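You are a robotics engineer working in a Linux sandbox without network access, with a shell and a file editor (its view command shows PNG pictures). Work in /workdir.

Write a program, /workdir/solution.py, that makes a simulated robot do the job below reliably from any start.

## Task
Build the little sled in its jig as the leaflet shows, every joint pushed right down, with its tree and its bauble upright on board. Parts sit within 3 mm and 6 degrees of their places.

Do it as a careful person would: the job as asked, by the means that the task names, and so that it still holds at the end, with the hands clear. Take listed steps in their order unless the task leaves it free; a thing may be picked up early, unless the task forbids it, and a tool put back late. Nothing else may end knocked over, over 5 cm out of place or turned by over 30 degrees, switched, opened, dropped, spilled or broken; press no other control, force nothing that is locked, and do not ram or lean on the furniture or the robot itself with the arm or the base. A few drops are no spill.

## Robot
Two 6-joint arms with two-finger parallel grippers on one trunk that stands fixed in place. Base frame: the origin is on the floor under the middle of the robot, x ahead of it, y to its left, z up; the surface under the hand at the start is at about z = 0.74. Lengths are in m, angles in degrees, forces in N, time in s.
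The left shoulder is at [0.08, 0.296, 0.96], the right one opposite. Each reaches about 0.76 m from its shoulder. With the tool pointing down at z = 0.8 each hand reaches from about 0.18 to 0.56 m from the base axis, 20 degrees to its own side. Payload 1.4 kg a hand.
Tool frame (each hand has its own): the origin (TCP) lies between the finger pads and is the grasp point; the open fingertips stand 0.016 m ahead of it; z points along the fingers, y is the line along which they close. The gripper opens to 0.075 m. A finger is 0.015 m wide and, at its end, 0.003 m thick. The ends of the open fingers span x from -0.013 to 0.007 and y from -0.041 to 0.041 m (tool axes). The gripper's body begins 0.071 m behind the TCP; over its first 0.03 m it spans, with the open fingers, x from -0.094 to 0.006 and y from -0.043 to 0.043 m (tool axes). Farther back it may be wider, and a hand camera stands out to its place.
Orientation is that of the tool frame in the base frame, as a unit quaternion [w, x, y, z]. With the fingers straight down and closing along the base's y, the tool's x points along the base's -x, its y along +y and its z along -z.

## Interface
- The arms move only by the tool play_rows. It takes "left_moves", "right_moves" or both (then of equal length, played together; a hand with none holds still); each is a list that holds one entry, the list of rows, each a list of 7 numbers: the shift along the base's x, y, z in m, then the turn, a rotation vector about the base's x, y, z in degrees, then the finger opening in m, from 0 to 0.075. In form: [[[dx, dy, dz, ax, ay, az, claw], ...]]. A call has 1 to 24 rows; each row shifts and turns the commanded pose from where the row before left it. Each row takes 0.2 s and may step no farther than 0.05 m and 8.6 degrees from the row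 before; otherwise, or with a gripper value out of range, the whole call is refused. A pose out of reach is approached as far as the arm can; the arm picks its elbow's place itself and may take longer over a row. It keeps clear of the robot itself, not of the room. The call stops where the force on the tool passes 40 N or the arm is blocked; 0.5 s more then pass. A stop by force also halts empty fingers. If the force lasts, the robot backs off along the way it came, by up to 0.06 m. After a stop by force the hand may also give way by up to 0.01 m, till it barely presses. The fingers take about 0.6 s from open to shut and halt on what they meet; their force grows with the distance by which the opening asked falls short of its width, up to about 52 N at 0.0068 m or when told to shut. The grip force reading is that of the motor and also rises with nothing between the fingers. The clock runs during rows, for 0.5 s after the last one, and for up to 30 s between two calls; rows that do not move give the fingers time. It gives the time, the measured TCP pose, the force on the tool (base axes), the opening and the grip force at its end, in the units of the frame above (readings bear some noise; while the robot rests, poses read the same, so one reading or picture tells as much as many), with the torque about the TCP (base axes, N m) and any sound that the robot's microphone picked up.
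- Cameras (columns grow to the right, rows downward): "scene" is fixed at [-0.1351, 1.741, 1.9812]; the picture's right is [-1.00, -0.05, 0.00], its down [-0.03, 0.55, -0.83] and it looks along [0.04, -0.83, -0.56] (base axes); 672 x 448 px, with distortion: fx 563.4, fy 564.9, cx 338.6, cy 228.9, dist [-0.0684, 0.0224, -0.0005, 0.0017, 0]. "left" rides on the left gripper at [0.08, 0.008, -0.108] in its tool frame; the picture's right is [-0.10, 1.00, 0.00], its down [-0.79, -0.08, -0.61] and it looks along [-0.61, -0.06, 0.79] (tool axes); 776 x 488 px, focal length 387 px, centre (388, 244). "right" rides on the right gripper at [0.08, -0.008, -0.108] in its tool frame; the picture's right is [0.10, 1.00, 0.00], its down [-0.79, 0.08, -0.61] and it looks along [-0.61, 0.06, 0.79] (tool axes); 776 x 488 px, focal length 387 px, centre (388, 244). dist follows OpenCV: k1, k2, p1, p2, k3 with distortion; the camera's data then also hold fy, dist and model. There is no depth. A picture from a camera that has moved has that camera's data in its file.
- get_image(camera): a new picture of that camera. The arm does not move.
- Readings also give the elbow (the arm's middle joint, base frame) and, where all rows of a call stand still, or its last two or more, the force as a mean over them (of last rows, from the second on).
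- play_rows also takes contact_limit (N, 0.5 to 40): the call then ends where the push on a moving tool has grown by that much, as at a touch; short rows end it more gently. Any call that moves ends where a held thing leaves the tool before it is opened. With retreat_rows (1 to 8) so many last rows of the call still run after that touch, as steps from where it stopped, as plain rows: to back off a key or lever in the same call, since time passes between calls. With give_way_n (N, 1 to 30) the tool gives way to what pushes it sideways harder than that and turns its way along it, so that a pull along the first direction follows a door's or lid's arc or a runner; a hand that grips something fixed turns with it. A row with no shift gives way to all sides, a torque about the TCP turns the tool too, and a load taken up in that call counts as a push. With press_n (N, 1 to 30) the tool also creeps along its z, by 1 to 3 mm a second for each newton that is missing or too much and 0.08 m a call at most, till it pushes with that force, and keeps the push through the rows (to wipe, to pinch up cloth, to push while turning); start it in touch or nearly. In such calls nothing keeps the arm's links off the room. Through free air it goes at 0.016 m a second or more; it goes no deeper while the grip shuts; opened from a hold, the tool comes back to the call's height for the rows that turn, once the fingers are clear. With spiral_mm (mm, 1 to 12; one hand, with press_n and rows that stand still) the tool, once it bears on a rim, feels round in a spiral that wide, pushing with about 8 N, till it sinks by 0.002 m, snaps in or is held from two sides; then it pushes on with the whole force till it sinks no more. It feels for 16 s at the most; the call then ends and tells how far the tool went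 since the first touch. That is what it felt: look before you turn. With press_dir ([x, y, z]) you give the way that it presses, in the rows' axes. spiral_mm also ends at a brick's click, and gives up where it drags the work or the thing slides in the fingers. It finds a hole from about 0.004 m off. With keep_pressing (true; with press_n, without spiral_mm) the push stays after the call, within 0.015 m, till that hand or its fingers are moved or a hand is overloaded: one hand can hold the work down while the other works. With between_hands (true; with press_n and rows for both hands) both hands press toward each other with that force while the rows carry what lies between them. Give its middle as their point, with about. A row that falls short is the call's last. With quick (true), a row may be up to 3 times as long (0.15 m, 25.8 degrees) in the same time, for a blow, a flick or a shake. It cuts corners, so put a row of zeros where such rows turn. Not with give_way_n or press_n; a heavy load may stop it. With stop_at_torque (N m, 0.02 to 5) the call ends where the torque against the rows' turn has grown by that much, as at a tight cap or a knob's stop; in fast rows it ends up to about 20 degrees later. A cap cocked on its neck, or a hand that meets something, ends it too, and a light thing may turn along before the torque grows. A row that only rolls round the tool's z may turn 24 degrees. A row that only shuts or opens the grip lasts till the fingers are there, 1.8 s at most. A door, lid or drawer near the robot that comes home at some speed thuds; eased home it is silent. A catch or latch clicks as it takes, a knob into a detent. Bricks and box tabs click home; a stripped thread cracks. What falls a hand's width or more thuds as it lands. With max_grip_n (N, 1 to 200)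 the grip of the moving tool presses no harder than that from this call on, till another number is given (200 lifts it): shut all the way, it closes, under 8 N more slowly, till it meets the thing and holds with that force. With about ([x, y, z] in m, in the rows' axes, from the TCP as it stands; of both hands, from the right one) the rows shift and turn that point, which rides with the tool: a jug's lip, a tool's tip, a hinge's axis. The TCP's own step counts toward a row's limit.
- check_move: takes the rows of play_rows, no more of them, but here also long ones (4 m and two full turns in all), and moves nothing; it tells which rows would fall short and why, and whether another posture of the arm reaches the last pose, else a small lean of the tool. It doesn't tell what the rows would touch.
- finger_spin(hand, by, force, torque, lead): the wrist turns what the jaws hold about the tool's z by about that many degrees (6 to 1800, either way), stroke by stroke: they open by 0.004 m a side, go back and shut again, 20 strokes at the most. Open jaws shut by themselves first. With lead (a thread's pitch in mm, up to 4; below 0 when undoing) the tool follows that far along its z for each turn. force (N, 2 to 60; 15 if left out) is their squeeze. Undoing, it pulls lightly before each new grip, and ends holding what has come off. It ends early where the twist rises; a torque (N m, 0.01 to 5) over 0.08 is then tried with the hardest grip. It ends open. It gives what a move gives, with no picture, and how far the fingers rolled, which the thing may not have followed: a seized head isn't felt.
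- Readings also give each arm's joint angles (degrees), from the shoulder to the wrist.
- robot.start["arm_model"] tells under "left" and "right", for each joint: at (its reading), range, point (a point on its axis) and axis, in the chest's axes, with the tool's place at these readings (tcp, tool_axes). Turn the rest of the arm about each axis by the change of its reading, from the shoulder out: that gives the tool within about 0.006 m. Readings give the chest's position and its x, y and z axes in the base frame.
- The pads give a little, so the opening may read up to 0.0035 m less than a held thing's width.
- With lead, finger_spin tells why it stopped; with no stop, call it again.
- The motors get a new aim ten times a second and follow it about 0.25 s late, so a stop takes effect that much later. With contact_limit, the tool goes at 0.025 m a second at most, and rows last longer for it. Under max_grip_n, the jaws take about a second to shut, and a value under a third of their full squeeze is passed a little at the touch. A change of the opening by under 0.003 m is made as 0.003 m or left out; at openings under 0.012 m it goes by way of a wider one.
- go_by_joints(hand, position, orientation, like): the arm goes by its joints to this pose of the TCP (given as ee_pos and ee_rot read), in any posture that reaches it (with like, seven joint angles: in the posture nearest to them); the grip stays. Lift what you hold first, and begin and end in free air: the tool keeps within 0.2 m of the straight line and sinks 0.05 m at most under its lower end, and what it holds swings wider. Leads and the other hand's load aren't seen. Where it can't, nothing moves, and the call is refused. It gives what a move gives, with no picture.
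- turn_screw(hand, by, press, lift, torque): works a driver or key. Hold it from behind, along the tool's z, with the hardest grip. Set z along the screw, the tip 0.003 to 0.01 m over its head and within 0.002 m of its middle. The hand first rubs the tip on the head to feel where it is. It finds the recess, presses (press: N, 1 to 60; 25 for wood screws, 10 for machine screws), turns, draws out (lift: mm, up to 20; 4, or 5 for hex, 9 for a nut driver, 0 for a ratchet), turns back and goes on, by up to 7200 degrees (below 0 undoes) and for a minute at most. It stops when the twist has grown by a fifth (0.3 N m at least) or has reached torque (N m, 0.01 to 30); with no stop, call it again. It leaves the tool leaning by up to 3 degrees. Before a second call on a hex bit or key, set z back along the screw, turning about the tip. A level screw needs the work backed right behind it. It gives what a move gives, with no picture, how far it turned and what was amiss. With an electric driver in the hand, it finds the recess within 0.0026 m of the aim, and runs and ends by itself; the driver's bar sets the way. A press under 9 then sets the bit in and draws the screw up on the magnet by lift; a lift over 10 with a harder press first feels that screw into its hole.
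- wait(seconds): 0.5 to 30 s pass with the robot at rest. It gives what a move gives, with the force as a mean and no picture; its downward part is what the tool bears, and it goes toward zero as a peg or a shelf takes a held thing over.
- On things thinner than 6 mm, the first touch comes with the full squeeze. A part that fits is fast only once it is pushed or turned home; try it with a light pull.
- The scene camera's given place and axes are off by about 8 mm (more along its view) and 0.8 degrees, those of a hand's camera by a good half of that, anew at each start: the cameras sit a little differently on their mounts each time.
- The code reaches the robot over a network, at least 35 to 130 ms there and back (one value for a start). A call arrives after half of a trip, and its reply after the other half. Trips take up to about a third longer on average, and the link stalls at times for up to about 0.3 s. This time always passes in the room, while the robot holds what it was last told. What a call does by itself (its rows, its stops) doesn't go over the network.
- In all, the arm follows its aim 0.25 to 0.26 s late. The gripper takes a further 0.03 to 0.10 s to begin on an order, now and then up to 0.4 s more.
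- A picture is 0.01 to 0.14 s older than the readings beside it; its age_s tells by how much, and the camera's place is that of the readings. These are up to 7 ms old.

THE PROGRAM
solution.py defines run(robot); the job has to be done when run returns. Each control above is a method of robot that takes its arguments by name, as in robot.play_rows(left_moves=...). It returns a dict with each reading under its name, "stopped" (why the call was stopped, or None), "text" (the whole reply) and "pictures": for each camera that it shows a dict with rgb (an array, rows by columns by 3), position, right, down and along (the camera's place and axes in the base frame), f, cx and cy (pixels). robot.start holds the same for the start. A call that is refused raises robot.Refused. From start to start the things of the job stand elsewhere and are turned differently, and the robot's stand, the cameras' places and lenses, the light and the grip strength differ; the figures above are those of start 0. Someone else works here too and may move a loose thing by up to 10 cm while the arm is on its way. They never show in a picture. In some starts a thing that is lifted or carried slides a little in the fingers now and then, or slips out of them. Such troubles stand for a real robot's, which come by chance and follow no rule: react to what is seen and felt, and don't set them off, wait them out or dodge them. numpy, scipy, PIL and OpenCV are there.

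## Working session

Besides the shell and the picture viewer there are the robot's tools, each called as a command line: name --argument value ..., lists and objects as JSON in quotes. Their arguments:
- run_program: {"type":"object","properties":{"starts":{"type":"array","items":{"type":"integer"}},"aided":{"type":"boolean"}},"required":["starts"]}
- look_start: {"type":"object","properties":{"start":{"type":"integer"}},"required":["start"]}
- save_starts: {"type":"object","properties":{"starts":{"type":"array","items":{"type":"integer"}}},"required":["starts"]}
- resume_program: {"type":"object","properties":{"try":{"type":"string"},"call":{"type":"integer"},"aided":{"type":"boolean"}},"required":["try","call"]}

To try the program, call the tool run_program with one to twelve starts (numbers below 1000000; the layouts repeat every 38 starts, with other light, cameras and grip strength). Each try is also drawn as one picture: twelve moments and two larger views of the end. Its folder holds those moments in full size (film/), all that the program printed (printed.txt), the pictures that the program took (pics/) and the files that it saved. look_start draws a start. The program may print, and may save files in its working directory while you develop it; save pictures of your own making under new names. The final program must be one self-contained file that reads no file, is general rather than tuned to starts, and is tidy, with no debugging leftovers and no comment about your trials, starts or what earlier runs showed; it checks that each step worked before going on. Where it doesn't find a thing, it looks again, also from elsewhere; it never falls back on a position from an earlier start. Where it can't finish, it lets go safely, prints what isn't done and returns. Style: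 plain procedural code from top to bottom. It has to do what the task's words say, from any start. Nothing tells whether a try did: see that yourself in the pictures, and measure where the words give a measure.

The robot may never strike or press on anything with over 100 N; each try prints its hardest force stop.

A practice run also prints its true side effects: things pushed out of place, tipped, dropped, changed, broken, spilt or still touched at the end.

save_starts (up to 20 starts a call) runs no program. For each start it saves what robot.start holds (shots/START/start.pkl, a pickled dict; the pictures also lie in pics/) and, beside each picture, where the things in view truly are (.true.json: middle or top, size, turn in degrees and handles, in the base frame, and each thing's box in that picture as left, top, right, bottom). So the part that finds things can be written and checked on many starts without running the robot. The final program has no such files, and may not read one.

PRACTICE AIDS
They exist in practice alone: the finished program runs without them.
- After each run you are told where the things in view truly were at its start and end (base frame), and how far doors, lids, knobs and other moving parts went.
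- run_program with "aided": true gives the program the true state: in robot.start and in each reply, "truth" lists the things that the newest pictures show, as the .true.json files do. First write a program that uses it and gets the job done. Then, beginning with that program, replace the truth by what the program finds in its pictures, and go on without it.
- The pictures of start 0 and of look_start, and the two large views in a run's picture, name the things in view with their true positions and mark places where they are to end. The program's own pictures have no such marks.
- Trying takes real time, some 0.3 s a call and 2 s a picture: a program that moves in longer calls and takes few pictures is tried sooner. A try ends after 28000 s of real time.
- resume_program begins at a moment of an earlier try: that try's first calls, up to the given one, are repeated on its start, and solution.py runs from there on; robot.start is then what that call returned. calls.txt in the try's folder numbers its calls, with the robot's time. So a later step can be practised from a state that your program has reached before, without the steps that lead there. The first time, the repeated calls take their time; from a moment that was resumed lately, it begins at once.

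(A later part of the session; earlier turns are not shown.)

```bash
cd /workdir; cat src/p7_survey.py src/p8_hands.py src/p9_job.py
```

```text
# ---------------------------------------------------------------- taking stock

PARTS = {"runner": 2, "bearer": 2, "wide slat": 1, "narrow slat": 2, "backrest": 1, "tow bar": 1, "tree": 1, "bauble": 1}
FIXED = spread(0, 0)


def grip_by_jig(view):
    """The grip's pose relative to the jig, from one view and an arm that is not calibrated yet; or None."""
    poses = poses_to_try("jig", [study(view)], table_grid(0.012), 6)
    guesses = [T @ flip for T in best_poses("jig", poses, [view], 7 * MM, 4, spread(8, 4, 12, 2))
               for flip in (at(), at(-6, yaw=180)) if (T @ flip)[0, 0] > 0]
    quality, T = max([judge("jig", "jig", T, [view], spread(30, 6), WIDE) for T in guesses], key=lambda r: r[0], default=(0, None))
    if quality < 0.8:
        return None
    add_thing("jig", "jig", T, FIXED)
    fit([view], ["jig"], WIDE)
    del THINGS["jig"]
    return inv(T) @ view["T"]


def calibrate(sightings):
    """Places the robot relative to the jig, and finds the arms' biases, from views with the grips' poses."""
    size = PASSING.start

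    def misses(x):
        STATE["base"] = inv(pose((x[0], x[1], TABLE), turn(z=x[2])))
        for i, hand in enumerate(HANDS):
            ARMS[hand]["bias"] = np.r_[x[3 + i * size:][:size], np.zeros(6)] * BIAS_SD
        return np.concatenate([x[3:], *[twist_of(inv(true_pose(view["hand"], view["joints"], ARMS[view["hand"]]["bias"])) @ T)
                                        / spread(1.5, 0.4) for view, T in sightings]])

    view, T = sightings[0]
    jig = inv(STATE["base"]) @ view["T"] @ inv(T)
    misses(least_squares(misses, np.r_[jig[:2, 3], heading(jig[:, 0]), np.zeros(2 * size)], x_scale="jac", max_nfev=15).x)
    add_thing("jig", "jig", at(), FIXED)


def learn_from(views, names):
    """Goes through the views in their order and learns the arms' biases anew from the named things."""
    for hand, arm in ARMS.items():
        arm["covariance"], last = np.diag(BIAS_SD ** 2), arm["joints"]
        mine = [view for view in views if view["hand"] == hand]
        for view in sorted(mine, key=lambda v: -len(edges_in_sight(v, "jig", {"jig": at()}, {})[0])):
            forget(hand, last, view["joints"])
            last, result = view["joints"], fit([expect(view)], names, WIDE)
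            count = sum(n for _, n in result.values())
            if count > 80 and sum(share * n for share, n in result.values()) > 0.7 * count:
                learn(view)
            else:
                expect(view)
        forget(hand, last, arm["joints"])
        arm["T"] = true_pose(hand, arm["joints"], arm["bias"])


def names_of(kind):
    return [kind if PARTS.get(kind, 1) == 1 else f"{kind} {i + 1}" for i in range(PARTS.get(kind, 1))]


def find_on_table(name, kind, views, spots):
    """Looks for a thing in its holder's seats, then on the table at the spots."""
    holder, seats = SEATS.get(kind, (None, ()))
    seats = THINGS[holder]["T"] @ np.array(seats) if holder in THINGS else np.zeros((0, 4, 4))
    if find(name, kind, views, seats) and THINGS[name]["quality"] > 0.78:
        return True
    THINGS.pop(name, None)
    spots = spots if kind in ("bauble", "wide slat", "narrow slat") and "slat rest" in THINGS else spots[support_under(spots) == 0]
    return find(name, kind, views, np.r_[seats, poses_to_try(kind, views, spots, 12 if kind == "tree" else 6)])


def take_stock(views, first=True):
    """Enters whatever the views show and is not known yet."""
    if "leaflet" not in THINGS:
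        poses = np.array([at(x, y, 0, yaw) for x in range(110, 290, 8) for y in range(-120, 121, 8) for yaw in range(-15, 16, 2)])
        find("leaflet", "leaflet", views, poses, 5 * MM, 3, spread(5, 1.5, 0, 0))
        print('leaflet', round(STATE['quality'], 2), end=' ')
        for view in views:
            del view["colours"]
    wide, close = table_spots(views, 0.008, 0.12), table_spots(views, 0.005, 0.05)
    for kind in ("rack", "ornament rack", "wide slat", "narrow slat", "slat rest", "runner", "backrest", "bearer", "tow bar", "bauble", "tree"):
        if kind == "tow bar" and first:
            names = [name for name in THINGS if name != "leaflet"]
            fit(views, names)
            for name in names[1:]:
                THINGS[name]["sd"] = spread(1, 0.5, 0.3, 0.2)
            learn_from(views, names)
        for name in names_of(kind):
            if name not in THINGS:
                t0 = time.time()
                find_on_table(name, kind, views, wide if kind in ("rack", "wide slat", "narrow slat") else close)
                print(name[:4], '%.2f/%.0fs' % (STATE['quality'], time.time() - t0), end=' ')


def watch_from(hand, x, y, z, yaw, pitch):
    side = 1 if hand == "left" else -1
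    return STATE["base"] @ pose((x, y * side, TABLE + z), turn(z=yaw * side) @ turn(y=-pitch) @ DOWNWARD)


def survey():
    """Looks over the table with both hands, calibrates them on the jig and enters what is there."""
    views = [look(hand) for hand in HANDS]
    for hand in HANDS:
        play(hand, [], claw=0.012, rest=1)
        swing_through(hand, [posture_for(hand, parking_pose(hand))])
    for hand in HANDS:
        for place in ((0.31, 0.38, 0.24, -15, -5), (0.4, 0.38, 0.25, -25, 5), (0.47, 0.33, 0.24, 0, 22),
                      (0.45, 0.1, 0.24, -10, 22), (0.38, 0.11, 0.25, 0, 5), (0.31, 0.12, 0.24, 0, -6)):
            swing_through(hand, [posture_for(hand, watch_from(hand, *place))])
            views.append(look(hand))
        swing_through(hand, [posture_for(hand, parking_pose(hand))])
        fit_camera_mount(hand, [view for view in views if view["hand"] == hand][::2])
    sightings = [(view, grip_by_jig(expect(view))) for view in views]
    calibrate([(view, T) for view, T in sightings if T is not None])
    learn_from(views, ["jig"])
    take_stock(views)
    STATE["views"] = views


def free_spots(others, radius):
    """A few places on the bare table, well apart, with so much room around them."""
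    spots = table_grid(0.02, (0.26, -0.6), (0.62, 0.5))
    around = spots[:, None] + np.c_[disc(0, 0, radius * 0.8), np.zeros(24)][::2]
    bare = bare_share(STATE["views"], around.reshape(-1, 3)).reshape(len(spots), -1).min(1) > 0.5
    room = np.min([distance_to(THINGS[name]["shape"], THINGS[name]["T"], spots + UP * 3 * MM, 0.15) for name in others], 0)
    chosen = []
    for spot in sorted(spots[bare & (room > radius)], key=norm):
        if all(norm(spot - other) > 0.09 for other in chosen):
            chosen.append(spot)
    return chosen[:5]

# ---------------------------------------------------------------- watching the work

STILL, LOOSE, IN_HAND = spread(0.7, 0.4, 0.3, 0.2), spread(5, 4, 1, 1.5), np.array([2 * MM, 0.4 * MM, 2 * MM, 1, 3, 1])
ON_SLED = spread(1.2, 0.8)


def observe(hands, point, doubts={}, stages=NEAR):
    """Takes new pictures and fits the things around a point; those in doubts may be off by so much."""
    views = [look(hand) for hand in hands]
    names = [name for name, thing in THINGS.items() if name != "leaflet" and
             (name in doubts or distance_to(thing["shape"], place_of(name), point[None], 0.2)[0] < 0.13)]
    for name in names:
        THINGS[name]["sd"] = doubts.get(name, FIXED if name == "jig" else ON_SLED if name in STATE["built"] else STILL)
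    result = fit(views, names, stages)
    count = sum(n for name, (_, n) in result.items() if not THINGS[name]["hand"])
    if sum(share * n for name, (share, n) in result.items() if not THINGS[name]["hand"]) > 0.55 * count > 15:
        for view in views:
            learn(view)
    if "bauble" in doubts:
        thing, T = THINGS["bauble"], capped(place_of("bauble"), views, 30)
        thing.update({"in_hand": inv(ARMS[thing["hand"]]["T"]) @ T} if thing["hand"] else {"T": T})
    STATE["latest"] = views
    return result


def watch(hand, point, poses):
    """Puts the other hand where it sees a point from the side, out of the way of this hand's poses."""
    other = other_than(hand)
    busy = np.concatenate([arm_balls(hand, posture_for(hand, T)) for T in poses])
    seen = apply(inv(ARMS[other]["T"] @ ARMS[other]["camera"]), point)
    if 0.2 < seen[2] < 0.42 and abs(seen[0]) < 0.45 * seen[2] and -0.5 < seen[1] / seen[2] < -0.12 \
            and ball_gap(arm_balls(other), busy) > ARM_GAP:
        return HANDS
    bearing = heading(STATE["base"][:, 0]) + (70 if other == "right" else -70)
    for T in islice(viewpoints(other, point, bearing, 33, busy), 3):
        if travel(other, T, False):
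            return HANDS
    if ball_gap(arm_balls(other), busy) < ARM_GAP:
        travel(other, parking_pose(other), False)
    return (hand,)


# ---------------------------------------------------------------- taking and setting down

SQUEEZE = {"tree": 15, "bauble": 12}


def lifted(hand, T, way, height):
    """T moved along a way by so much, or by as much as the arm can reach."""
    poses = np.array([shifted(T, way * h) for h in np.linspace(height, 0, 12)])
    return poses[np.argmax(rough_joints(hand, poses)[1] > 2)]


def holding(hand):
    arm = ARMS[hand]
    return arm["width"] > 0.5 * arm["pinch"] and arm["squeeze"] > 2


def take_hold(hand, name):
    """Enters that the fingers have shut on a thing, which centres it between them."""
    arm, thing, pinch = ARMS[hand], THINGS[name], ARMS[hand]["grasp"]
    miss = twist_of(inv(arm["T"]) @ thing["T"] @ pinch)
    thing.update(hand=hand, in_hand=twist(miss * (1, 0, 1, 0, 1, 0)) @ inv(pinch))
    arm["holds"] = name


def let_go(hand):
    """Takes the load off the arm, opens the fingers and draws them out."""
    arm = ARMS[hand]
    play(hand, [arm["read"]], stride=0.01)
    if arm["holds"]:
        THINGS[arm["holds"]].update(T=place_of(arm["holds"]), hand=None)
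    arm["holds"] = None
    play(hand, [], claw=arm["width"] + CLAW_ROOM, rest=4, max_grip_n=200)
    start, way = arm["T"], way_out(arm["T"])
    settle(hand, lifted(hand, start, way, 0.006), tries=1)
    glide(hand, lifted(hand, start, way, HOVER), stride=0.012)


def pick(name, move):
    """Takes a thing with the planned grasp and lifts it. Returns what went wrong, if anything did."""
    hand, thing = move["hand"], THINGS[name]
    arm, thing["T"] = ARMS[hand], move["from"]
    arm.update(grasp=move["grasp"], pinch=move["width"])
    grip = lambda out: lifted(hand, thing["T"] @ move["grasp"], way_out(thing["T"] @ move["grasp"]), out)
    play(hand, [], claw=move["width"] + CLAW_ROOM, rest=1)
    if not travel(hand, grip(HOVER)):
        return "no way"
    for out, stages in ((0.015, WIDE), (0, NEAR), (0, NEAR)):
        share, count = observe([hand], thing["T"][:3, 3], {name: LOOSE if out else spread(1.5, 1.5, 0.7, 0.7)}, stages)[name]
        print("   pick", name, "%.2f/%d" % (share, count), mm(gap(move["from"], thing["T"])).round(1), mm(gap(grip(0), arm["T"])).round(1))
        if out and (share < GOOD.get(thing["kind"], 0.65) - 0.1 or not alike(thing["kind"], thing["T"], move["from"], 0.012)):
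            return "moved"
        if norm(gap(arm["T"], grip(0))[:3]) > MM and settle(hand, grip(out), 0.6 * MM):
            let_go(hand)
            return "blocked"
    play(hand, [], claw=0, rest=7, max_grip_n=SQUEEZE.get(thing["kind"], 200))
    print("   width", arm["width"], arm["squeeze"])
    if not -6 * MM < arm["width"] - move["width"] < 3 * MM:
        let_go(hand)
        return "missed"
    take_hold(hand, name)
    start = arm["T"]
    settle(hand, shifted(start, UP * 0.008), tries=1)
    glide(hand, lifted(hand, start, UP, HOVER), stride=0.012)
    return None if holding(hand) else "dropped"


def bear(hand, grip, point, force, side, target=(0, 0)):
    """Pushes down with a force, steering toward the line above the grip's goal. Returns the new side force."""
    arm = ARMS[hand]
    offset = np.r_[target, arm["T"][2, 3] - grip[2, 3] - 0.5 * MM]
    stopped = play(hand, [loaded_aim(hand, shifted(grip, offset), np.r_[side, -force], point + offset)], rest=1, stride=0.008)
    miss = (grip[:2, 3] + target - arm["T"][:2, 3]) / MM
    print("      F %.0f" % force, np.round(side, 1), mm(gap(grip, arm["T"])).round(1), arm["force"].round(1), stopped or "")
    return (side + 0.2 * miss).clip(-1.5 - 0.12 * force, 1.5 + 0.12 * force)


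def ease_off(hand, grip, point, force, side):
    offset = UP * (ARMS[hand]["T"][2, 3] - grip[2, 3])
    play(hand, [loaded_aim(hand, shifted(grip, offset), np.r_[side, -force] * share, point + offset) for share in (0.5, 0.05)],
         stride=0.012)


def touch_down(hand, grip):
    """Lowers the grip toward its goal in small steps till something holds it up. Returns the height left."""
    arm = ARMS[hand]
    for _ in range(20):
        target = max(arm["T"][2, 3] - grip[2, 3] - 3 * MM, -1.5 * MM)
        stopped = settle(hand, shifted(grip, UP * target), 0.7 * MM, 2)
        height = arm["T"][2, 3] - grip[2, 3]
        print("      down", mm(gap(grip, arm["T"])).round(1))
        if stopped or height - target > 1.3 * MM or target < -MM:
            break
    return height


# How a part goes in: the height at which it may first touch, the height under which it has found its
# way, the force with which it may feel for that, and the force that takes it home.
FITS = {"runner": (8, 5.5, 3, 6), "bearer": (20, 7, 12, 26), "backrest": (20, 7, 12, 26), "wide slat": (10, 6.5, 6, 26),
        "narrow slat": (10, 6.5, 6, 26), "tow bar": (15, 7, 8, 22), "tree": (11, 8, 3, 10), "bauble": (6, 4, 2, 3)}
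FEELERS = np.array([(0, 0), (0, 1), (0, -1), (1, 0), (-1, 0), (0, 2), (0, -2), (2, 0), (-2, 0), (1.4, 1.4), (-1.4, -1.4),
                    (1.4, -1.4), (-1.4, 1.4), (0, 0)]) * 0.9 * MM


def insert(hand, name, goal):
    """Sets the held part into its joints. Returns whether it found its way in."""
    arm, thing = ARMS[hand], THINGS[name]
    _, found, feel, drive = FITS[thing["kind"]]
    grip, point, side, force = goal @ inv(thing["in_hand"]), apply(goal, middle_of(thing["kind"])), np.zeros(2), 2
    point[:2] = (point[:2] + grip[:2, 3]) / 2
    height = lambda: (arm["T"][2, 3] - grip[2, 3]) / MM + FLEX * force
    touch_down(hand, grip)
    for i, target in enumerate(FEELERS):
        if height() < found:
            break
        force = min(2 + 1.5 * i, feel)
        side = bear(hand, grip, point, force, side + target / MM * 0.25, target) - target / MM * 0.25
    entered = height() < found
    while entered and force < drive:
        force = min(force + 1 + 0.2 * force, drive)
        side = bear(hand, grip, point, force, side)
    ease_off(hand, grip, point, force, side)
    return entered


FLEX = 0.1


def put(name, move, goal_now):
    """Carries the held thing over its place, measures it there and sets it in. Returns what went wrong."""
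    hand, thing = move["hand"], THINGS[name]
    arm, entry = ARMS[hand], FITS[thing["kind"]][0] * MM if move["final"] else 2 * MM
    grip = lambda height: lifted(hand, goal_now() @ inv(thing["in_hand"]), UP, height)
    if not travel(hand, grip(entry + 0.02)):
        return "no way"
    point = apply(goal_now(), middle_of(thing["kind"]))
    hands = watch(hand, point, [grip(0), grip(HOVER)])
    for i in range(5):
        before = thing["in_hand"]
        share, count = observe(hands, point, {name: IN_HAND / (1 + i)}, NEAR if i else WIDE)[name]
        miss = gap(shifted(goal_now(), UP * (entry + 2.5 * MM)), place_of(name))
        print("   over", name, "%.2f/%d" % (share, count), "slid", mm(gap(before, thing["in_hand"])).round(1), "miss", mm(miss).round(1))
        if not holding(hand):
            return "dropped"
        if i and norm(miss[:2]) < 0.5 * MM:
            break
        settle(hand, grip(entry + 2.5 * MM))
    keep(name + " over")
    if move["final"]:
        entered = insert(hand, name, goal_now())
        observe(hands, point, {name: IN_HAND})
        print("   in", entered, mm(gap(goal_now(), place_of(name))).round(1))
        keep(name + " in")
    else:
        touch_down(hand, grip(0))
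    let_go(hand)
    observe(hands, point, {name: spread(2, 2)})
    return None

# ---------------------------------------------------------------- the job

STEPS = [("runner", at(0, -GAUGE, 8)), ("runner", at(0, GAUGE, 8)), ("bearer", at(POST, 0, 38)), ("bearer", at(-POST, 0, 38)),
         ("wide slat", at(0, 0, 60)), ("narrow slat", at(0, -PEG, 60)), ("narrow slat", at(0, PEG, 60)),
         ("backrest", at(BACK_POST, 0, 38)), ("tow bar", at(FORK, 0, 64)), ("tree", at(TREE_HOLE, 0, 55)),
         ("bauble", at(BAUBLE_HOLE, 0, 86))]
CARRIED_BY = {"bearer": ("runner", Y * GAUGE), "backrest": ("runner", Y * GAUGE), "tow bar": ("runner", Y * GAUGE),
              "wide slat": ("bearer", X * POST), "narrow slat": ("bearer", X * POST),
              "tree": ("wide slat", X * 10), "bauble": ("wide slat", X * 10)}


def nearest_twin(kind, T, other):
    poses = twins(kind, T)
    return poses[np.argmax(np.einsum("nij,ij->n", poses[:, :3, :3], other[:3, :3]))]


def drift_of(kind, place):
    """How the joints for a part stand off their drawn places, as a level move of the world."""
    if kind not in CARRIED_BY:
        return at(-2.5)
    carrier, half = CARRIED_BY[kind]
    joints, moved = place[:3, 3] + UP * 0.01 + np.array([half, -half]) * MM, []
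    for joint in joints:
        name = min((n for n in STATE["built"] if THINGS[n]["kind"] == carrier), key=lambda n: norm(STATE["built"][n][:3, 3] - joint))
        drawn = nearest_twin(carrier, STATE["built"][name], THINGS[name]["T"])
        moved.append(apply(THINGS[name]["T"] @ inv(drawn), joint))
    R = turn(z=heading(moved[0] - moved[1]) - heading(half))
    return pose((np.mean(moved, 0) - R @ joints.mean(0)) * (1, 1, 0), R)


def errors():
    return {name: mm(gap(nearest_twin(THINGS[name]["kind"], T, THINGS[name]["T"]), THINGS[name]["T"])).round(1).tolist()
            for name, T in STATE["built"].items()}


def do_step(kind, place):
    name = min((n for n in names_of(kind) if n not in STATE["built"]), key=lambda n: norm(THINGS[n]["T"][:3, 3] - place[:3, 3]))
    for attempt in range(4):
        goals = [(place, 0)] + [(place @ pose(R=turn(y=a)), 2 - 0.7 * a) for a in (-4, -8, -12, -16) if kind == "backrest"]
        move = plan_move(name, goals, 0)
        print(name, "plan", move and (move["hand"], move["final"], round(move["cost"], 1), move["width"], mm(twist_of(move["to"] @ move["grasp"] @ pose(R=DOWNWARD))).round()))
        if not move:
            return False
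        trouble = pick(name, move) or put(name, move, lambda: (drift_of(kind, place) if move["final"] else at()) @ move["to"])
        if trouble:
            print("TROUBLE", trouble)
            return False
        if move["final"]:
            STATE["built"][name] = place
            print("END", errors())
            keep(name + " end")
            return True
    return False
```

```bash
cd /workdir; cat src/p6_find.py; cat dev/aid.py; cat exp/e8.py
```

```text
# ---------------------------------------------------------------- finding things
# Many poses of a shape are scored against the colours and the edges of several views at once; the
# best ones are fitted and then judged by how well their edges and colours match.

WOODEN, REDDISH, BLUISH, WHITE, GOLDEN, BARE = range(6)
COLOUR_OF = np.array([WOODEN, WOODEN, WOODEN, WOODEN, REDDISH, BLUISH, WHITE, GOLDEN, BARE, WHITE])
HOLDERS = {"jig": 16, "rack": 11, "slat rest": 13, "ornament rack": 16}
GOOD = {"leaflet": 0.45, "rack": 0.5, "slat rest": 0.45, "bauble": 0.4, "tree": 0.62, "bearer": 0.7, "tow bar": 0.55, "backrest": 0.55}
SEATS = {
    "runner": ("rack", [at(2.4, -40, 4), at(2.4, -85, 4)]),
    "bearer": ("rack", [at(-15, 42, 4), at(-85, 42, 4)]),
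    "backrest": ("rack", [at(65, 42, 4)]),
    "slat rest": ("wide slat", [at(0, 0, -13)]),
    "tree": ("ornament rack", [at(0, -40, 5)]),
}


def ramp(x, low, high):
    return np.clip((x - low) / (high - low), 0, 1)


def sample(view, points):
    """Rows and columns of points (camera frame) in a picture, and which of them are in sight."""
    uv = pixels(view, points).clip(-1, 2000) + 0.5
    rows, columns = view["free"].shape
    v, u = uv[..., 1].astype(int).clip(0, rows - 1), uv[..., 0].astype(int).clip(0, columns - 1)
    return v, u, (points[..., 2] > 0.05) & (uv > 0).all(-1) & (uv < (columns, rows)).all(-1) & view["free"][v, u]


def table_grid(step, low=(0.2, -0.75), high=(0.8, 0.55)):
    """Points of the table's plane, in the world frame."""
    x, y = np.meshgrid(*[np.arange(a, b, step) for a, b in zip(low, high)])
    return apply(STATE["base"], np.c_[x.ravel(), y.ravel(), np.full(x.size, TABLE)]) * (1, 1, 0)


def study(view):
    """Adds to a view how much each pixel has of each colour, and its distance from edges of each direction."""
    if "colours" in view:
        return view
    logs, arm = np.log(cv2.GaussianBlur(view["rgb"], (0, 0), 0.8) + np.float32(8)), ARMS[view["hand"]]
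    v, u, seen = sample(view, apply(inv(camera_of(view)), table_grid(0.005, (0.25, -0.4), (0.65, 0.45))))
    grey = logs[v[seen], u[seen]]
    grey = grey[(abs(grey[:, 0] - grey[:, 2] + 0.1) < 0.3) & (abs(grey[:, 0] - grey[:, 1]) < 0.2) & (grey[:, 1] > 4)]
    if len(grey) > 200 or "grey" not in arm:
        arm["grey"] = np.median(grey, 0) if len(grey) else np.full(3, 4.8)
    r, g, b = np.moveaxis(logs - arm["grey"], -1, 0)
    red, dull = ramp(r - g, 0.55, 0.8), 1 - ramp(np.maximum(abs(r - b), abs(r - g) * 2), 0.12, 0.25)
    weight = (dull * (abs(g) < 0.3)).astype(np.float32)
    light = g - cv2.blur(g.astype(np.float32) * weight, (91, 91)) / (cv2.blur(weight, (91, 91)) + 0.02)
    view["colours"] = (255 * np.array([
        ramp(r - b, 0.15, 0.35) * ramp(g - b, 0.03, 0.15) * (1 - red), red, ramp(b - r, 0.1, 0.35),
        ramp(2 * light + r - g, 0.08, 0.3) * (1 - ramp(abs(r - b), 0.3, 0.45)),
        ramp(2 * g - b - r, 0.14, 0.24) * ramp(g - b, 0.28, 0.4) * ramp(r - g, 0.05, 0.1),
        dull * ramp(light, -0.5, -0.3) * (1 - ramp(light, 0.15, 0.3))])).astype(np.uint8)
    if "leaflet" in THINGS:
        outline = apply(inv(camera_of(view)) @ THINGS["leaflet"]["T"], SHAPES["leaflet"]["point"] * 1.04 - X * 6 * MM)
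        outline = pixels(view, outline[outline[:, 2] > 0.03]).astype(np.int32)
        if len(outline) > 2:
            cv2.fillConvexPoly(view["colours"][WHITE], cv2.convexHull(outline), 50)
    dx, dy = (cv2.Sobel(view["smooth"] * 400, cv2.CV_32F, *order) for order in ((1, 0), (0, 1)))
    channel = np.argmax(dx ** 2 + dy ** 2, -1)[..., None]
    dx, dy = (np.take_along_axis(d, channel, -1)[..., 0] for d in (dx, dy))
    edge = (cv2.Canny(dx.astype(np.int16), dy.astype(np.int16), 25, 55, L2gradient=True) > 0) & view["free"]
    direction = np.arctan2(dx, -dy) / np.pi * 8
    view["edges"] = np.array([cv2.distanceTransform((~(edge & (abs((direction - k + 4) % 8 - 4) < 0.85))).astype(np.uint8),
                                                    cv2.DIST_L2, 3).clip(0, 60) * 4 for k in range(8)], np.uint8)
    return view


def colour_spots(shape, count):
    """Points just inside a shape, with their colours."""
    points, colours = shape["point"] - (shape["a"] + shape["b"]) * 1.8 * MM, COLOUR_OF[shape["finish"][:, 0]]
    if PAPER in shape["finish"]:
        low = shape["point"][:, 2] < 0.04
        outside = (shape["point"] + shape["b"] * 8 * MM)[low] - X * 6 * MM
        points = np.r_[(shape["point"] - shape["b"] * 4 * MM)[low], outside]
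        colours = np.repeat([WHITE, BARE], low.sum())
    if "ball" in shape:
        points, colours = unit(np.random.default_rng(0).normal(size=(count, 3))) * shape["ball"] * 0.95, np.full(count, BLUISH)
    k = np.linspace(0, len(points) - 1, count).astype(int)
    return points[k], colours[k]


def carried(T, vectors, shift=1):
    return vectors.astype(np.float32) @ np.swapaxes(T[:, :3, :3], 1, 2) + T[:, None, :3, 3] * shift


def colour_score(shape, poses, views, count):
    points, colours = colour_spots(shape, count)
    total, seen_total = np.zeros(len(poses)), 0.4 * count
    for view in views:
        v, u, seen = sample(view, carried((inv(camera_of(view)) @ poses).astype(np.float32), points))
        total, seen_total = total + (view["colours"][colours, v, u] * seen).sum(1) / 255, seen_total + seen.sum(1)
    return total / seen_total


def edge_score(shape, poses, views, count, slack):
    k = np.linspace(0, len(shape["point"]) - 1, count).astype(int)
    total, seen_total = np.zeros(len(poses)), 0.25 * count
    for view in views:
        T = (inv(camera_of(view)) @ poses).astype(np.float32)
        if "ball" in shape:
            P, along, _ = ball_outline(shape["ball"], T[:, :3, 3], count)
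            v, u, seen = sample(view, P)
        else:
            P, along = carried(T, shape["point"][k]), carried(T, shape["along"][k], 0)
            sees_a, sees_b = ((carried(T, shape[face][k], 0) * P).sum(-1) < 0 for face in "ab")
            v, u, seen = sample(view, P)
            seen &= np.where(shape["kind"][k] == SMOOTH, sees_a ^ sees_b, sees_a | sees_b)
        d = along[..., :2] - P[..., :2] * along[..., 2:] / P[..., 2:].clip(0.01)
        direction = np.round(np.arctan2(d[..., 1], d[..., 0]) / np.pi * 8).astype(int) % 8
        miss = view["edges"][direction, v, u] / (4 * (0.7 + slack * view["f"] / P[..., 2].clip(0.05)))
        total, seen_total = total + (np.exp(-0.5 * miss ** 2) * seen).sum(1), seen_total + seen.sum(1)
    return total / seen_total


def score(shape, poses, views, count, slack):
    views = [view for view in views if sample(view, apply(inv(camera_of(view)) @ poses[0], shape["point"]))[2].any()
             or sample(view, apply(inv(camera_of(view)), poses[:, :3, 3]))[2].any()]
    parts = [colour_score(shape, some, views, count // 2).clip(0, 0.6) *
             (0.2 + edge_score(shape, some, views, count, slack))
             for some in np.array_split(poses, len(poses) // 4000 + 1)]
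    return np.concatenate(parts)


def best_views(views, point, count):
    """The views that show most of the surroundings of a point, from nearest."""
    around = point + np.array(list(product((-0.04, 0, 0.04), (-0.04, 0, 0.04), (0, 0.02))))
    local = [apply(inv(camera_of(view)), around) for view in views]
    worth = [sample(view, P)[2].mean() / max(norm(P).mean(), 0.25) for view, P in zip(views, local)]
    return [views[i] for i in np.argsort(worth)[::-1][:count] if worth[i] > 0]


def bare_share(views, points):
    """How much like bare table each point looks, in the view where it does most."""
    best = np.zeros(len(points))
    for view in views:
        v, u, seen = sample(view, apply(inv(camera_of(view)), points))
        best = np.maximum(best, cv2.blur(study(view)["colours"][BARE], (5, 5))[v, u] * seen / 255)
    return best


def table_spots(views, step, reach):
    """The points of the table within reach of a stretch that is seen bare, and not behind the leaflet."""
    coarse, spots = table_grid(0.01), table_grid(step)
    if "leaflet" in THINGS:
        behind = lambda P: (apply(inv(THINGS["leaflet"]["T"]), P) * (-1, 1, 0)).T
        coarse, spots = (P[(behind(P)[0] > 0) | (abs(behind(P)[1]) > 0.21)] for P in (coarse, spots))
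    bare = coarse[bare_share(views, coarse) > 0.8]
    bare = bare[cKDTree(bare).query_ball_point(bare, 0.021, return_length=True) >= 8]
    return spots[cKDTree(bare).query(spots)[0] < reach]


def support_under(points):
    height = np.zeros(len(points))
    for name, top in HOLDERS.items():
        if name in THINGS:
            local, (low, high) = apply(inv(THINGS[name]["T"]), points), bounds_of(SHAPES[name])
            height[((local > low) & (local < high))[:, :2].all(1)] = top * MM
    return height


def rests_to_try(kind):
    if kind == "bauble":
        return [(BALL, turn()), (BALL + 12.5, turn())]
    if kind in ("wide slat", "narrow slat"):
        return [(0, turn()), (13, turn())]
    return [(height, R) for height, R, _ in RESTS.get(kind, [(0, turn(), 0)])][:2 if kind == "bearer" else None]


def poses_to_try(kind, views, spots, turn_step):
    """Resting poses over the spots at which the views show the thing's colour."""
    points, colours = colour_spots(SHAPES[kind], 200)
    k = norm(points - points.mean(0)).argmin()
    anchor, poses = points[k] * (kind != "bauble"), []
    masks = [cv2.dilate(view["colours"][colours[k]], np.ones((9, 9))) for view in views]
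    for height, R in rests_to_try(kind):
        places = spots + UP * (height * MM + (R @ anchor)[2])
        total, seen_total = 0, 0.3
        for view, mask in zip(views, masks):
            v, u, seen = sample(view, apply(inv(camera_of(view)), places))
            total, seen_total = total + mask[v, u] / 255 * seen, seen_total + seen
        places = places[total / seen_total > 0.5]
        upright = SYMMETRIES.get(kind) is SPINS and R[2, 2] > 0.99
        half = kind in ("narrow slat", "tow bar", "bearer") and R[2, 2] > 0.99
        for yaw in np.arange(0, 180 if half else 360, 360 if upright else turn_step):
            T = np.tile(pose(R=turn(z=yaw) @ R), (len(places), 1, 1))
            T[:, :3, 3] = places - T[:, :3, :3] @ anchor
            poses.append(T)
    return np.concatenate(poses)


def jittered(T, middle, sd, dice, count=250):
    moves = np.tile(np.eye(4), (count, 1, 1))
    steps = dice.normal(size=(count, 6)) * sd * (np.arange(count) > 0)[:, None]
    moves[:, :3, :3] = Rotation.from_rotvec(steps[:, 3:], degrees=True).as_matrix()
    centre = apply(T, middle)
    moves[:, :3, 3] = steps[:, :3] + centre - moves[:, :3, :3] @ centre
    return moves @ T


def alike(kind, A, B, within):
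    """Whether two poses of a shape put it in much the same place."""
    points = SHAPES[kind]["point"][::7]
    return cdist(apply(A, points), apply(B, points)).min(1).max() < within + 3 * MM


def overlapping(kind, poses, count, depth):
    """At which of the poses a thing of this kind would stick in something else."""
    inner = carried(poses, colour_spots(SHAPES[kind], count)[0])
    inside = np.zeros(inner.shape[:2], bool)
    for thing in THINGS.values():
        if not thing["hand"]:
            inside |= distance_to(thing["shape"], thing["T"], inner.reshape(-1, 3), 0.005).reshape(inside.shape) < -depth
    return inside.mean(1) > 0.12


def best_poses(kind, poses, views, slack, count, freedom):
    """The best few distinct poses, each polished by trying its neighbours."""
    shape, dice, found = SHAPES[kind], np.random.default_rng(0), []
    if len(poses) > 3000:
        poses = poses[np.argsort(-score(shape, poses, views, 24, slack * 1.3))[:6000]]
    if len(poses) > 10:
        poses = poses[~overlapping(kind, poses, 16, 0)][:3000]
    for T in poses[np.argsort(-score(shape, poses, views, 120, slack))[:150]] if len(poses) else ():
        if len(found) < count and not any(alike(kind, T, other, 2 * slack) for other in found):
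            found.append(T)
    for i, T in enumerate(found):
        near = best_views(views, apply(T, middle_of(kind)), 5)
        for share in (1, 0.6, 0.3, 0.15) if near else ():
            tries = jittered(found[i], middle_of(kind) * (kind != "bauble"), freedom * share, dice)
            found[i] = tries[score(shape, tries, near, 120, slack * share).argmax()]
    return found


def capped(T, views, within=180):
    """A bauble's pose, turned so that its cap lies where the views show gold."""
    dice = np.random.default_rng(0)
    cap = np.array([(x, y, z) for z in (23, 26, 29) for x, y in arc(0, 0, 4.5, 0, 300, 6)]) * MM
    points, weights = np.r_[cap, cap * (2, 2, 1)], np.repeat([1, -0.6], len(cap))
    for angle in (within / 2, 8, 3):
        tries = jittered(T, np.zeros(3), spread(0, 0, 0, angle), dice, 2000 if angle > 20 else 200)
        total = -1e-4 * np.degrees(np.arccos((tries[:, :3, 2] @ T[:3, 2]).clip(-1, 1))) - 99 * (tries[:, 2, 2] < -0.6)
        for view in views:
            M = inv(camera_of(view)) @ tries
            P, centre = carried(M, points), M[:, None, :3, 3]
            v, u, seen = sample(view, P)
            seen &= (((P - centre) * unit(P)).sum(-1) < 0) | (norm(np.cross(centre, unit(P))) > BALL * MM)
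            total = total + ((study(view)["colours"][GOLDEN, v, u] / 255 - 0.15 * (weights > 0)) * seen) @ weights
        T = tries[total.argmax()]
    return T


def judge(name, kind, T, views, sd, stages=NEAR):
    """Fits one guess and says how good it is, from 0 to 1; the views stay as they were."""
    near = [dict(view) for view in best_views(views, apply(T, middle_of(kind)), 4)]
    add_thing(name, kind, T, sd)
    share, count = fit(near, [name], FINE if kind == "bauble" else stages)[name] if near else (0, 0)
    if kind == "bauble":
        THINGS[name]["T"] = capped(THINGS[name]["T"], near)
    thing = THINGS.pop(name)
    bad = overlapping(kind, thing["T"][None], 150, -0.5 * MM)[0]
    colour = colour_score(thing["shape"], thing["T"][None], near, 100)[0] if near else 0
    return share * count / (count + 10) * ramp(colour, 0.1, 0.45) * (not bad), thing["T"]


def find(name, kind, views, poses, slack=3 * MM, count=4, freedom=spread(3, 4, 0, 0), sd=spread(4, 4, 1, 1)):
    """Looks for a thing at the given poses and enters it if the pictures bear it out."""
    upright = poses[:, 2, 2] > 0.9
    guesses = [T for some in (poses[upright], poses[~upright]) for T in best_poses(kind, some, views, slack, count, freedom)]
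    quality, T = max([judge(name, kind, T, views, sd) for T in guesses], key=lambda r: r[0], default=(0, None))
    STATE["quality"] = quality
    if quality > GOOD.get(kind, 0.65):
        add_thing(name, kind, T, sd)
        THINGS[name]["quality"] = quality
    return name in THINGS

# ================= development aids (not in the final program)
import pickle, time
LOG = []
np.set_printoptions(suppress=True, linewidth=170)
def mm(v): v=np.array(v,float); return np.r_[v[:3]*1000, v[3:]].round(2)
class Rec:
    def __init__(s, r): s.r = r; s.start = r.start; s.Refused = r.Refused; s.n = 0; s.truth = {}; LOG.append(dict(call='start', r={k: v for k, v in r.start.items() if k != 'pictures'}))
    def __getattr__(s, name):
        f = getattr(s.r, name)
        def g(**kw):
            r = f(**kw); s.n += 1
            LOG.append(dict(call=name, kw=kw, n=s.n, r={k: v for k, v in r.items() if k != 'pictures'}))
            if 'truth' in r: s.last_truth = r['truth']
            return r
        return g
def dump(): pickle.dump(LOG, open('log.pkl', 'wb'))
KIND = {'sled runner': ('runner', (-12.9, 0, 33.6)), 'cross bearer': ('bearer', (0, 0, 16)), 'backrest': ('backrest', (0, 0, 40)), 'narrow slat': ('narrow slat', (0, 0, 3)),
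        'wide slat': ('wide slat', (0, 0, 3)), 'tow bar': ('tow bar', (0, 0, 0)), 'small bauble': ('bauble', (0, 0, 9.5)), 'mini yarn tree': ('tree', (0, 0, 37.5)), 'slotted rack': ('rack', (0, 0, 5.5))}
def truth_poses(truth):
    out = []
    for t in (truth['things'] if isinstance(truth, dict) else truth):
        if t['name'] in KIND:
            kind, c = KIND[t['name']]
            out.append((kind, pose(t['centre'], turn(z=t['yaw'] + 90)) @ at(*-np.array(c, float)), t))
    return out
def aided_world(robot):
    P = truth_poses(robot.start['truth'])
    back = [T for k, T, t in P if k == 'backrest'][0]
    J = back @ at(-52.9, -261, -4)
    STATE['base'] = inv(J)
    take_readings(robot.start)
    add_thing('jig', 'jig', np.eye(4), spread(0, 0))
    count = {}
    for k, T, t in P:
        count[k] = count.get(k, 0) + 1
        name = k + (' %d' % count[k] if k in ('runner', 'bearer', 'narrow slat') else '')
        add_thing(name, k, STATE['base'] @ T, spread(3, 1, 0.5, 0.5))
def overlay(view, name=None, names=None, crop=None, zoom=1):
    im = np.ascontiguousarray(np.clip(view['rgb'][..., ::-1] * 1.25, 0, 255).astype('u1'))
    im = cv2.resize(im, None, fx=zoom, fy=zoom, interpolation=cv2.INTER_CUBIC)
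    C = inv(camera_of(view))
    scene = {n: (t['shape'], C @ place_of(n)) for n, t in THINGS.items()}
    for n in (names or scene):
        P, _, _ = visible_edges(view, *scene[n], [scene[m] for m in scene if m != n])
        for u, v in (pixels(view, P) + .5) * zoom: im[int(v), int(u)] = (0, 255, 0) if not THINGS[n]['hand'] else (255, 255, 0)
    P, _, _ = visible_edges(view, finger_shape(view['width']), inv(ARMS[view['hand']]['camera']), masked=False)
    for u, v in (pixels(view, P) + .5) * zoom: im[int(v), int(u)] = (0, 255, 255)
    if crop: im = im[crop[1] * zoom:crop[3] * zoom, crop[0] * zoom:crop[2] * zoom]
    im = im[::-1, ::-1]
    if name: cv2.imwrite(name, im)
    return im
DOWN = np.diag([-1.0, 1, -1])
def tool(x, y, z, yaw=0, pitch=0, roll=0): return pose(np.array([x, y, z]) * MM, turn(z=yaw) @ turn(y=-pitch) @ turn(x=roll) @ DOWN)
def snap():
    LOG.append(dict(call='snap', arms={h: dict(a) for h, a in ARMS.items()}, base=STATE['base'], things={n: {k: v for k, v in t.items() if k != 'shape'} for n, t in THINGS.items()}, state={'built': dict(STATE.get('built', {}))}))
_look = look
def look(hand):
    snap(); v = _look(hand); LOG.append(dict(call='view', view={k: x for k, x in v.items() if k not in ('smooth', 'free', 'rgb')}, jpg=cv2.imencode('.png', v['rgb'])[1])); return v
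def view_pose(h, target, az, el, dist, off=19):
    d = turn(z=az) @ turn(y=el) @ np.array([1., 0, 0])
    R = turn(z=az) @ turn(y=-(90 - el + off - 37.6)) @ DOWN
    return pose(np.array(target) * MM - d * dist * MM - R @ ARMS[h]['camera'][:3, 3], R)
def resume(robot, run, index=-1):
    import glob
    L = pickle.load(open(sorted(glob.glob('/workdir/runs/%03d_*' % run))[0] + '/log.pkl', 'rb'))
    if index > 0: L = L[:[i for i, e in enumerate(L) if e.get('n') == index + 1][0]]; index = -1
    s = [e for e in L if e['call'] == 'snap'][index]
    SHAPES.update(make_shapes()); STATE.update(robot=robot, base=s['base']); STATE.update(s.get('state', {}))
    ARMS.update({h: dict(a) for h, a in s['arms'].items()})
    for n, t in s['things'].items(): THINGS[n] = {**t, 'shape': SHAPES[t['kind']]}
    take_readings(robot.wait(seconds=0.5))
def run(robot):
    robot = Rec(robot)
    try: go(robot)
    finally: snap(); dump()

def keep(tag):
    cv2.imwrite(tag.replace(' ', '_') + '.jpg', np.hstack([overlay(v) for v in STATE['latest']]))

def frame_state(hands, point, name, tag):
    arm = ARMS[THINGS[name]['hand'] or 'left']
    keepb = (arm['bias'].copy(), arm['covariance'].copy(), arm['T'].copy())
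    arm['covariance'] = arm['covariance'] + np.diag(np.r_[[0.001 ** 2] * 3, np.zeros(24)])
    d = {n: spread(1.5, 2) for n in STATE['built']}
    if THINGS[name]['hand']: d[name] = IN_HAND / 2
    observe(hands, point, d, WIDE[1:])
    out = []
    for n in sorted(set(STATE['built']) | {name}):
        T = place_of(n); k = THINGS[n]['kind']
        P = STATE['built'].get(n, STATE.get('place'))
        e = mm(gap(nearest_twin(k, P, T), T)).round(1); out.append('%s%s(%s)' % (n[0], n[-1], ' '.join('%.1f' % x for x in e[:5])))
    print('    ', tag, ' '.join(out))
    arm['bias'], arm['covariance'], arm['T'] = keepb
def go(robot):
    set_up(robot); STATE['built'] = {}; t0 = time.time()
    survey(); print('\n', time.time() - t0)
    for kind, place in STEPS:
        if not do_step(kind, place): break
        print('t', round(time.time() - t0), 'calls', robot.n)
    print('FIN')
```

```bash
cd /workdir; ls runs/015_start3 runs/021_start3; ls pics | head -50; cat exp/e11.py; cat exp/e6.py; cat dev/load.py dev/m.py
```

```text
runs/015_start3:
bearer_1_end.jpg
bearer_1_in.jpg
bearer_1_over.jpg
bearer_2_end.jpg
bearer_2_in.jpg
bearer_2_over.jpg
calls.txt
film
film.png
log.pkl
pics
printed.txt
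runner_1_end.jpg
runner_1_in.jpg
runner_1_over.jpg
runner_2_end.jpg
runner_2_in.jpg
runner_2_over.jpg
solution.py
wide_slat_end.jpg
wide_slat_in.jpg
wide_slat_over.jpg

runs/021_start3:
calls.txt
film
film.png
log.pkl
pics
printed.txt
solution.py
a.png
m1.png
m2.png
m3.png
s0.png
s10.png
s13.png
s14.png
s19.png
s25.png
s3.png
s31.png
s34.png
s7.png
def go(robot):
    resume(robot,20); hand='left'; name='bearer 1'; arm=ARMS[hand]; thing=THINGS[name]
    STATE['place']=place=at(POST,0,38); point=apply(place,(0,0,0.016))
    frame_state(HANDS,point,name,'start')
    grip=at(-0.6)@place@inv(thing['in_hand'])
    for top in (5,9,13,19):
        for h in list(np.arange((arm['T'][2,3]-grip[2,3])/MM+2,top,2))+[top]:
            settle(hand,shifted(grip,UP*h*MM),tries=2)
        print('up',mm(gap(grip,arm['T'])).round(1)[:4],arm['force'].round(1),end=''); frame_state(HANDS,point,name,'')
        out=[]
        for i in range(26):
            e=gap(arm['T'],grip)[:3]*(0.5,0.5,0)-UP*2*MM
            play(hand,[shifted(arm['aim'],inv(STATE['base'])[:3,:3]@e)],rest=2)
            out.append('%.1f:%.0f'%((arm['T'][2,3]-grip[2,3])/MM,arm['force'][2]))
            if arm['force'][2]>13: break
        print('  h:F',' '.join(out)); frame_state(HANDS,point,name,'in')
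        play(hand,[reading_for(hand,shifted(grip,UP*max(0,arm['T'][2,3]-grip[2,3])))],stride=0.008)
DONE = {}
def survey(tag, extra=(), save=None, show=True):
    for k in DONE: THINGS[k]['sd'] = spread(2, 2)
    views = [look(h) for h in HANDS]
    for _ in range(2): r = fit(views, ['jig', *DONE, *extra], WIDE[1:] if _ == 0 else NEAR)
    for v in views: learn(v)
    if save:
        for v in views: overlay(v, '%s_%s.png' % (save, v['hand']))
    if show: print(tag, *['%s%s %s %.2f' % (k[0], k[-1], mm(gap(DONE[k], place_of(k))).round(1).tolist(), r[k][0]) for k in DONE if k in show or show is True] if show is not True else ['%s%s %s %.2f' % (k[0], k[-1], mm(gap(DONE[k], place_of(k))).round(1).tolist(), r[k][0]) for k in DONE])
def push(h, goal, point, forces, pics=(), name=None, wig=0, bias=(0, 0)):
    arm = ARMS[h]; side = np.array(bias, float)
    for F in forces:
        off = gap(goal, arm['T']); T = shifted(goal, UP * off[2]); p = point + UP * off[2]
        ring = [(1, 0), (0, 1), (-1, 0), (0, -1), (0, 0)] if F <= wig else [(0, 0)]
        s = play(h, [loaded_aim(h, T, np.r_[side + np.array(w) * (1 + .3 * F), -F], p) for w in ring], rest=1, stride=.02)
        off = gap(goal, arm['T']); side = np.clip(side - off[:2] / MM * .15, -1 - .15 * F, 1 + .15 * F)
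        print('   F', F, mm(off).round(1).tolist(), arm['force'].round(1).tolist(), s or '', [l for l in STATE['reply']['text'].split('\n') if 'ound' in l or 'click' in l] or '')
        if F in pics: survey('      ', [name] if name else [], show=False); print('      seen', mm(gap(PUT[name], place_of(name))).round(1).tolist())
    for share in (.5, 0): play(h, [loaded_aim(h, shifted(goal, UP * gap(goal, arm['T'])[2]), np.r_[side, -F] * share, point)], stride=.03)
PUT = {}
def place(h, name, goal, travel, forces, pics=(), claw=.03, point=(0, 0, 0), wig=3, bias=(0, 0)):
    arm = ARMS[h]; PUT[name] = goal
    grip = lambda dz: shifted(goal, UP * dz * MM) @ inv(THINGS[name]['in_hand'])
    hop(h, grip(travel + 12)); g0 = THINGS[name]['in_hand']
    survey('over', [name], save=name + 'c', show=False); print(name, 'w', arm['width'], 'in hand moved', mm(gap(g0, THINGS[name]['in_hand'])))
    THINGS[name]['sd'] = spread(.7, .7)
    settle(h, grip(travel + 2)); survey('near', [name], show=False); print('  seen', mm(gap(goal, place_of(name))))
    glide(h, grip(travel - 2), stride=0.002); print('  down', mm(gap(goal, place_of(name))), arm['force'].round(1))
    THINGS[name]['sd'] = spread(1.5, 2)
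    push(h, grip(0), apply(goal, point), forces, pics, name, wig, bias)
    play(h, [], claw=claw, rest=4); drop(h); DONE[name] = goal
    glide(h, shifted(arm['T'], UP * .05)); survey('END', save=name + 'e')
def press(h, name, point, pitch, F, claw=0.0):
    p = apply(place_of(name), np.array(point) * MM); R = tool(0, 0, 0, 0, pitch)[:3, :3]
    G = pose(p - R @ np.array([.005, 0, .016]), R)
    hop(h, shifted(G, UP * .012), 100); play(h, [], claw=claw, rest=3); survey('', show=False)
    p = apply(place_of(name), np.array(point) * MM); G = pose(p - R @ np.array([.005, 0, .016]), R)
    settle(h, shifted(G, UP * .002)); glide(h, shifted(G, -UP * .002))
    print(' press', name, point); push(h, G, p, [f for f in (5, 10, 15, 20, 25, 30) if f <= F]); glide(h, shifted(G, UP * .03))
def go(robot):
    set_up(robot); aided_world(robot)
    h = 'left'; arm = ARMS[h]
    hop('right', view_pose('right', (0, 0, 30), 60, 40, 380), 200)
    swing_to(h, tool(20, 60, 170, 0, 10))
    for hand in HANDS:
        v = look(hand); fit_camera_mount(hand, [v]); fit([v], ['jig'], WIDE[:1] + WIDE); learn(v)
    runners = sorted(['runner 1', 'runner 2'], key=lambda n: THINGS[n]['T'][1, 3])
    for name, side in zip(runners, (-1, 1)):
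        pick(h, name, tool(52.5, 0, 40, 0, 15), .03, ['jig', 'rack'])
        place(h, name, at(0, side * 40, 8), 8, (1.5, 2, 3, 5, 8), point=(.03, 0, 0), bias=(1, 0))
    for name, x in (('bearer 2', 52.5), ('bearer 1', -52.5)):
        T = THINGS[name]['T']
        if T[0, 0] < 0: THINGS[name]['T'] = T @ at(yaw=180)
        G = pose((0, 0, .019), turn(x=-15) @ turn(z=-90) @ DOWN) if x > 0 else tool(0, 0, 23.5, 0, 5) @ at(0, 0, -16)
        pick(h, name, G, 0.03, ['rack'])
        dx = np.mean([THINGS[n]['T'][0, 3] for n in runners]) / MM
        place(h, name, at(x + dx, 0, 38), 20, (1.5, 2, 3, 4, 6, 8, 10, 12, 14, 17, 20, 24, 28), (4, 10, 20, 28), point=(0, 0, .02))
    for name in ('bearer 1', 'bearer 2'):
        for y in (-32, 32): press(h, name, (0, y, 22), 15, 25)
        survey('PRESSED', save=name + 'p')
    for name, y, w in (('wide slat', 0, 32), ('narrow slat 1', 42, 20), ('narrow slat 2', -42, 20)):
        pick(h, name, tool(0, 0, -1.5, 0, 10) @ at(0, 0, -16), w * MM + .018, [])
        dx, dy = np.mean([apply(THINGS[n]['T'], (0, 0, .03))[:2] for n in ('bearer 1', 'bearer 2')], 0) / MM
        place(h, name, at(dx, y + dy, 60), 10, (1.5, 2, 3, 4, 6, 8, 10, 12, 14, 17, 20, 24), (4, 12, 24), claw=w * MM + .01)
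import glob,pickle,sys,time
for f in sorted(glob.glob('/workdir/src/p*.py')): exec(compile(open(f).read(),f,'exec'))
exec(compile(open('/workdir/dev/aid.py').read(),'aid','exec'))
SHAPES.update(make_shapes())
def load(run):
    d=sorted(glob.glob(f'/workdir/runs/{int(run):03d}_*'))[0]
    return pickle.load(open(d+'/log.pkl','rb'))
def restore(L,i):
    "state at the i-th picture"
    k=[j for j,e in enumerate(L) if e['call']=='view'][i]; s=L[k-2]
    ARMS.clear(); ARMS.update({h:dict(a) for h,a in s['arms'].items()}); STATE['base']=s['base']; THINGS.clear()
    for n,t in s['things'].items(): THINGS[n]={**t,'shape':SHAPES[t['kind']]}
    STATE.update(s.get('state',{})); v=dict(L[k]['view']); v.update({'rgb':cv2.imdecode(L[k]['jpg'],1)} if 'jpg' in L[k] else {}); v['smooth']=cv2.GaussianBlur(np.sqrt(v['rgb'].astype(np.float32)/255),(0,0),0.7); mask_fingers(v); return v
import cv2,numpy as np,sys,glob
d=sorted(glob.glob(f'/workdir/runs/{int(sys.argv[1]):03d}_*'))[0]+'/'
ims=[cv2.imread(d+n+('' if n.endswith('g') and '.' in n else '.png')) for n in sys.argv[2:]]
if len(ims)%2 and len(ims)>1: ims.append(ims[0]*0)
im=ims[0] if len(ims)==1 else np.vstack([np.hstack(ims[i:i+2]) for i in range(0,len(ims),2)])
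cv2.imwrite('/workdir/pics/a.png',im)
```

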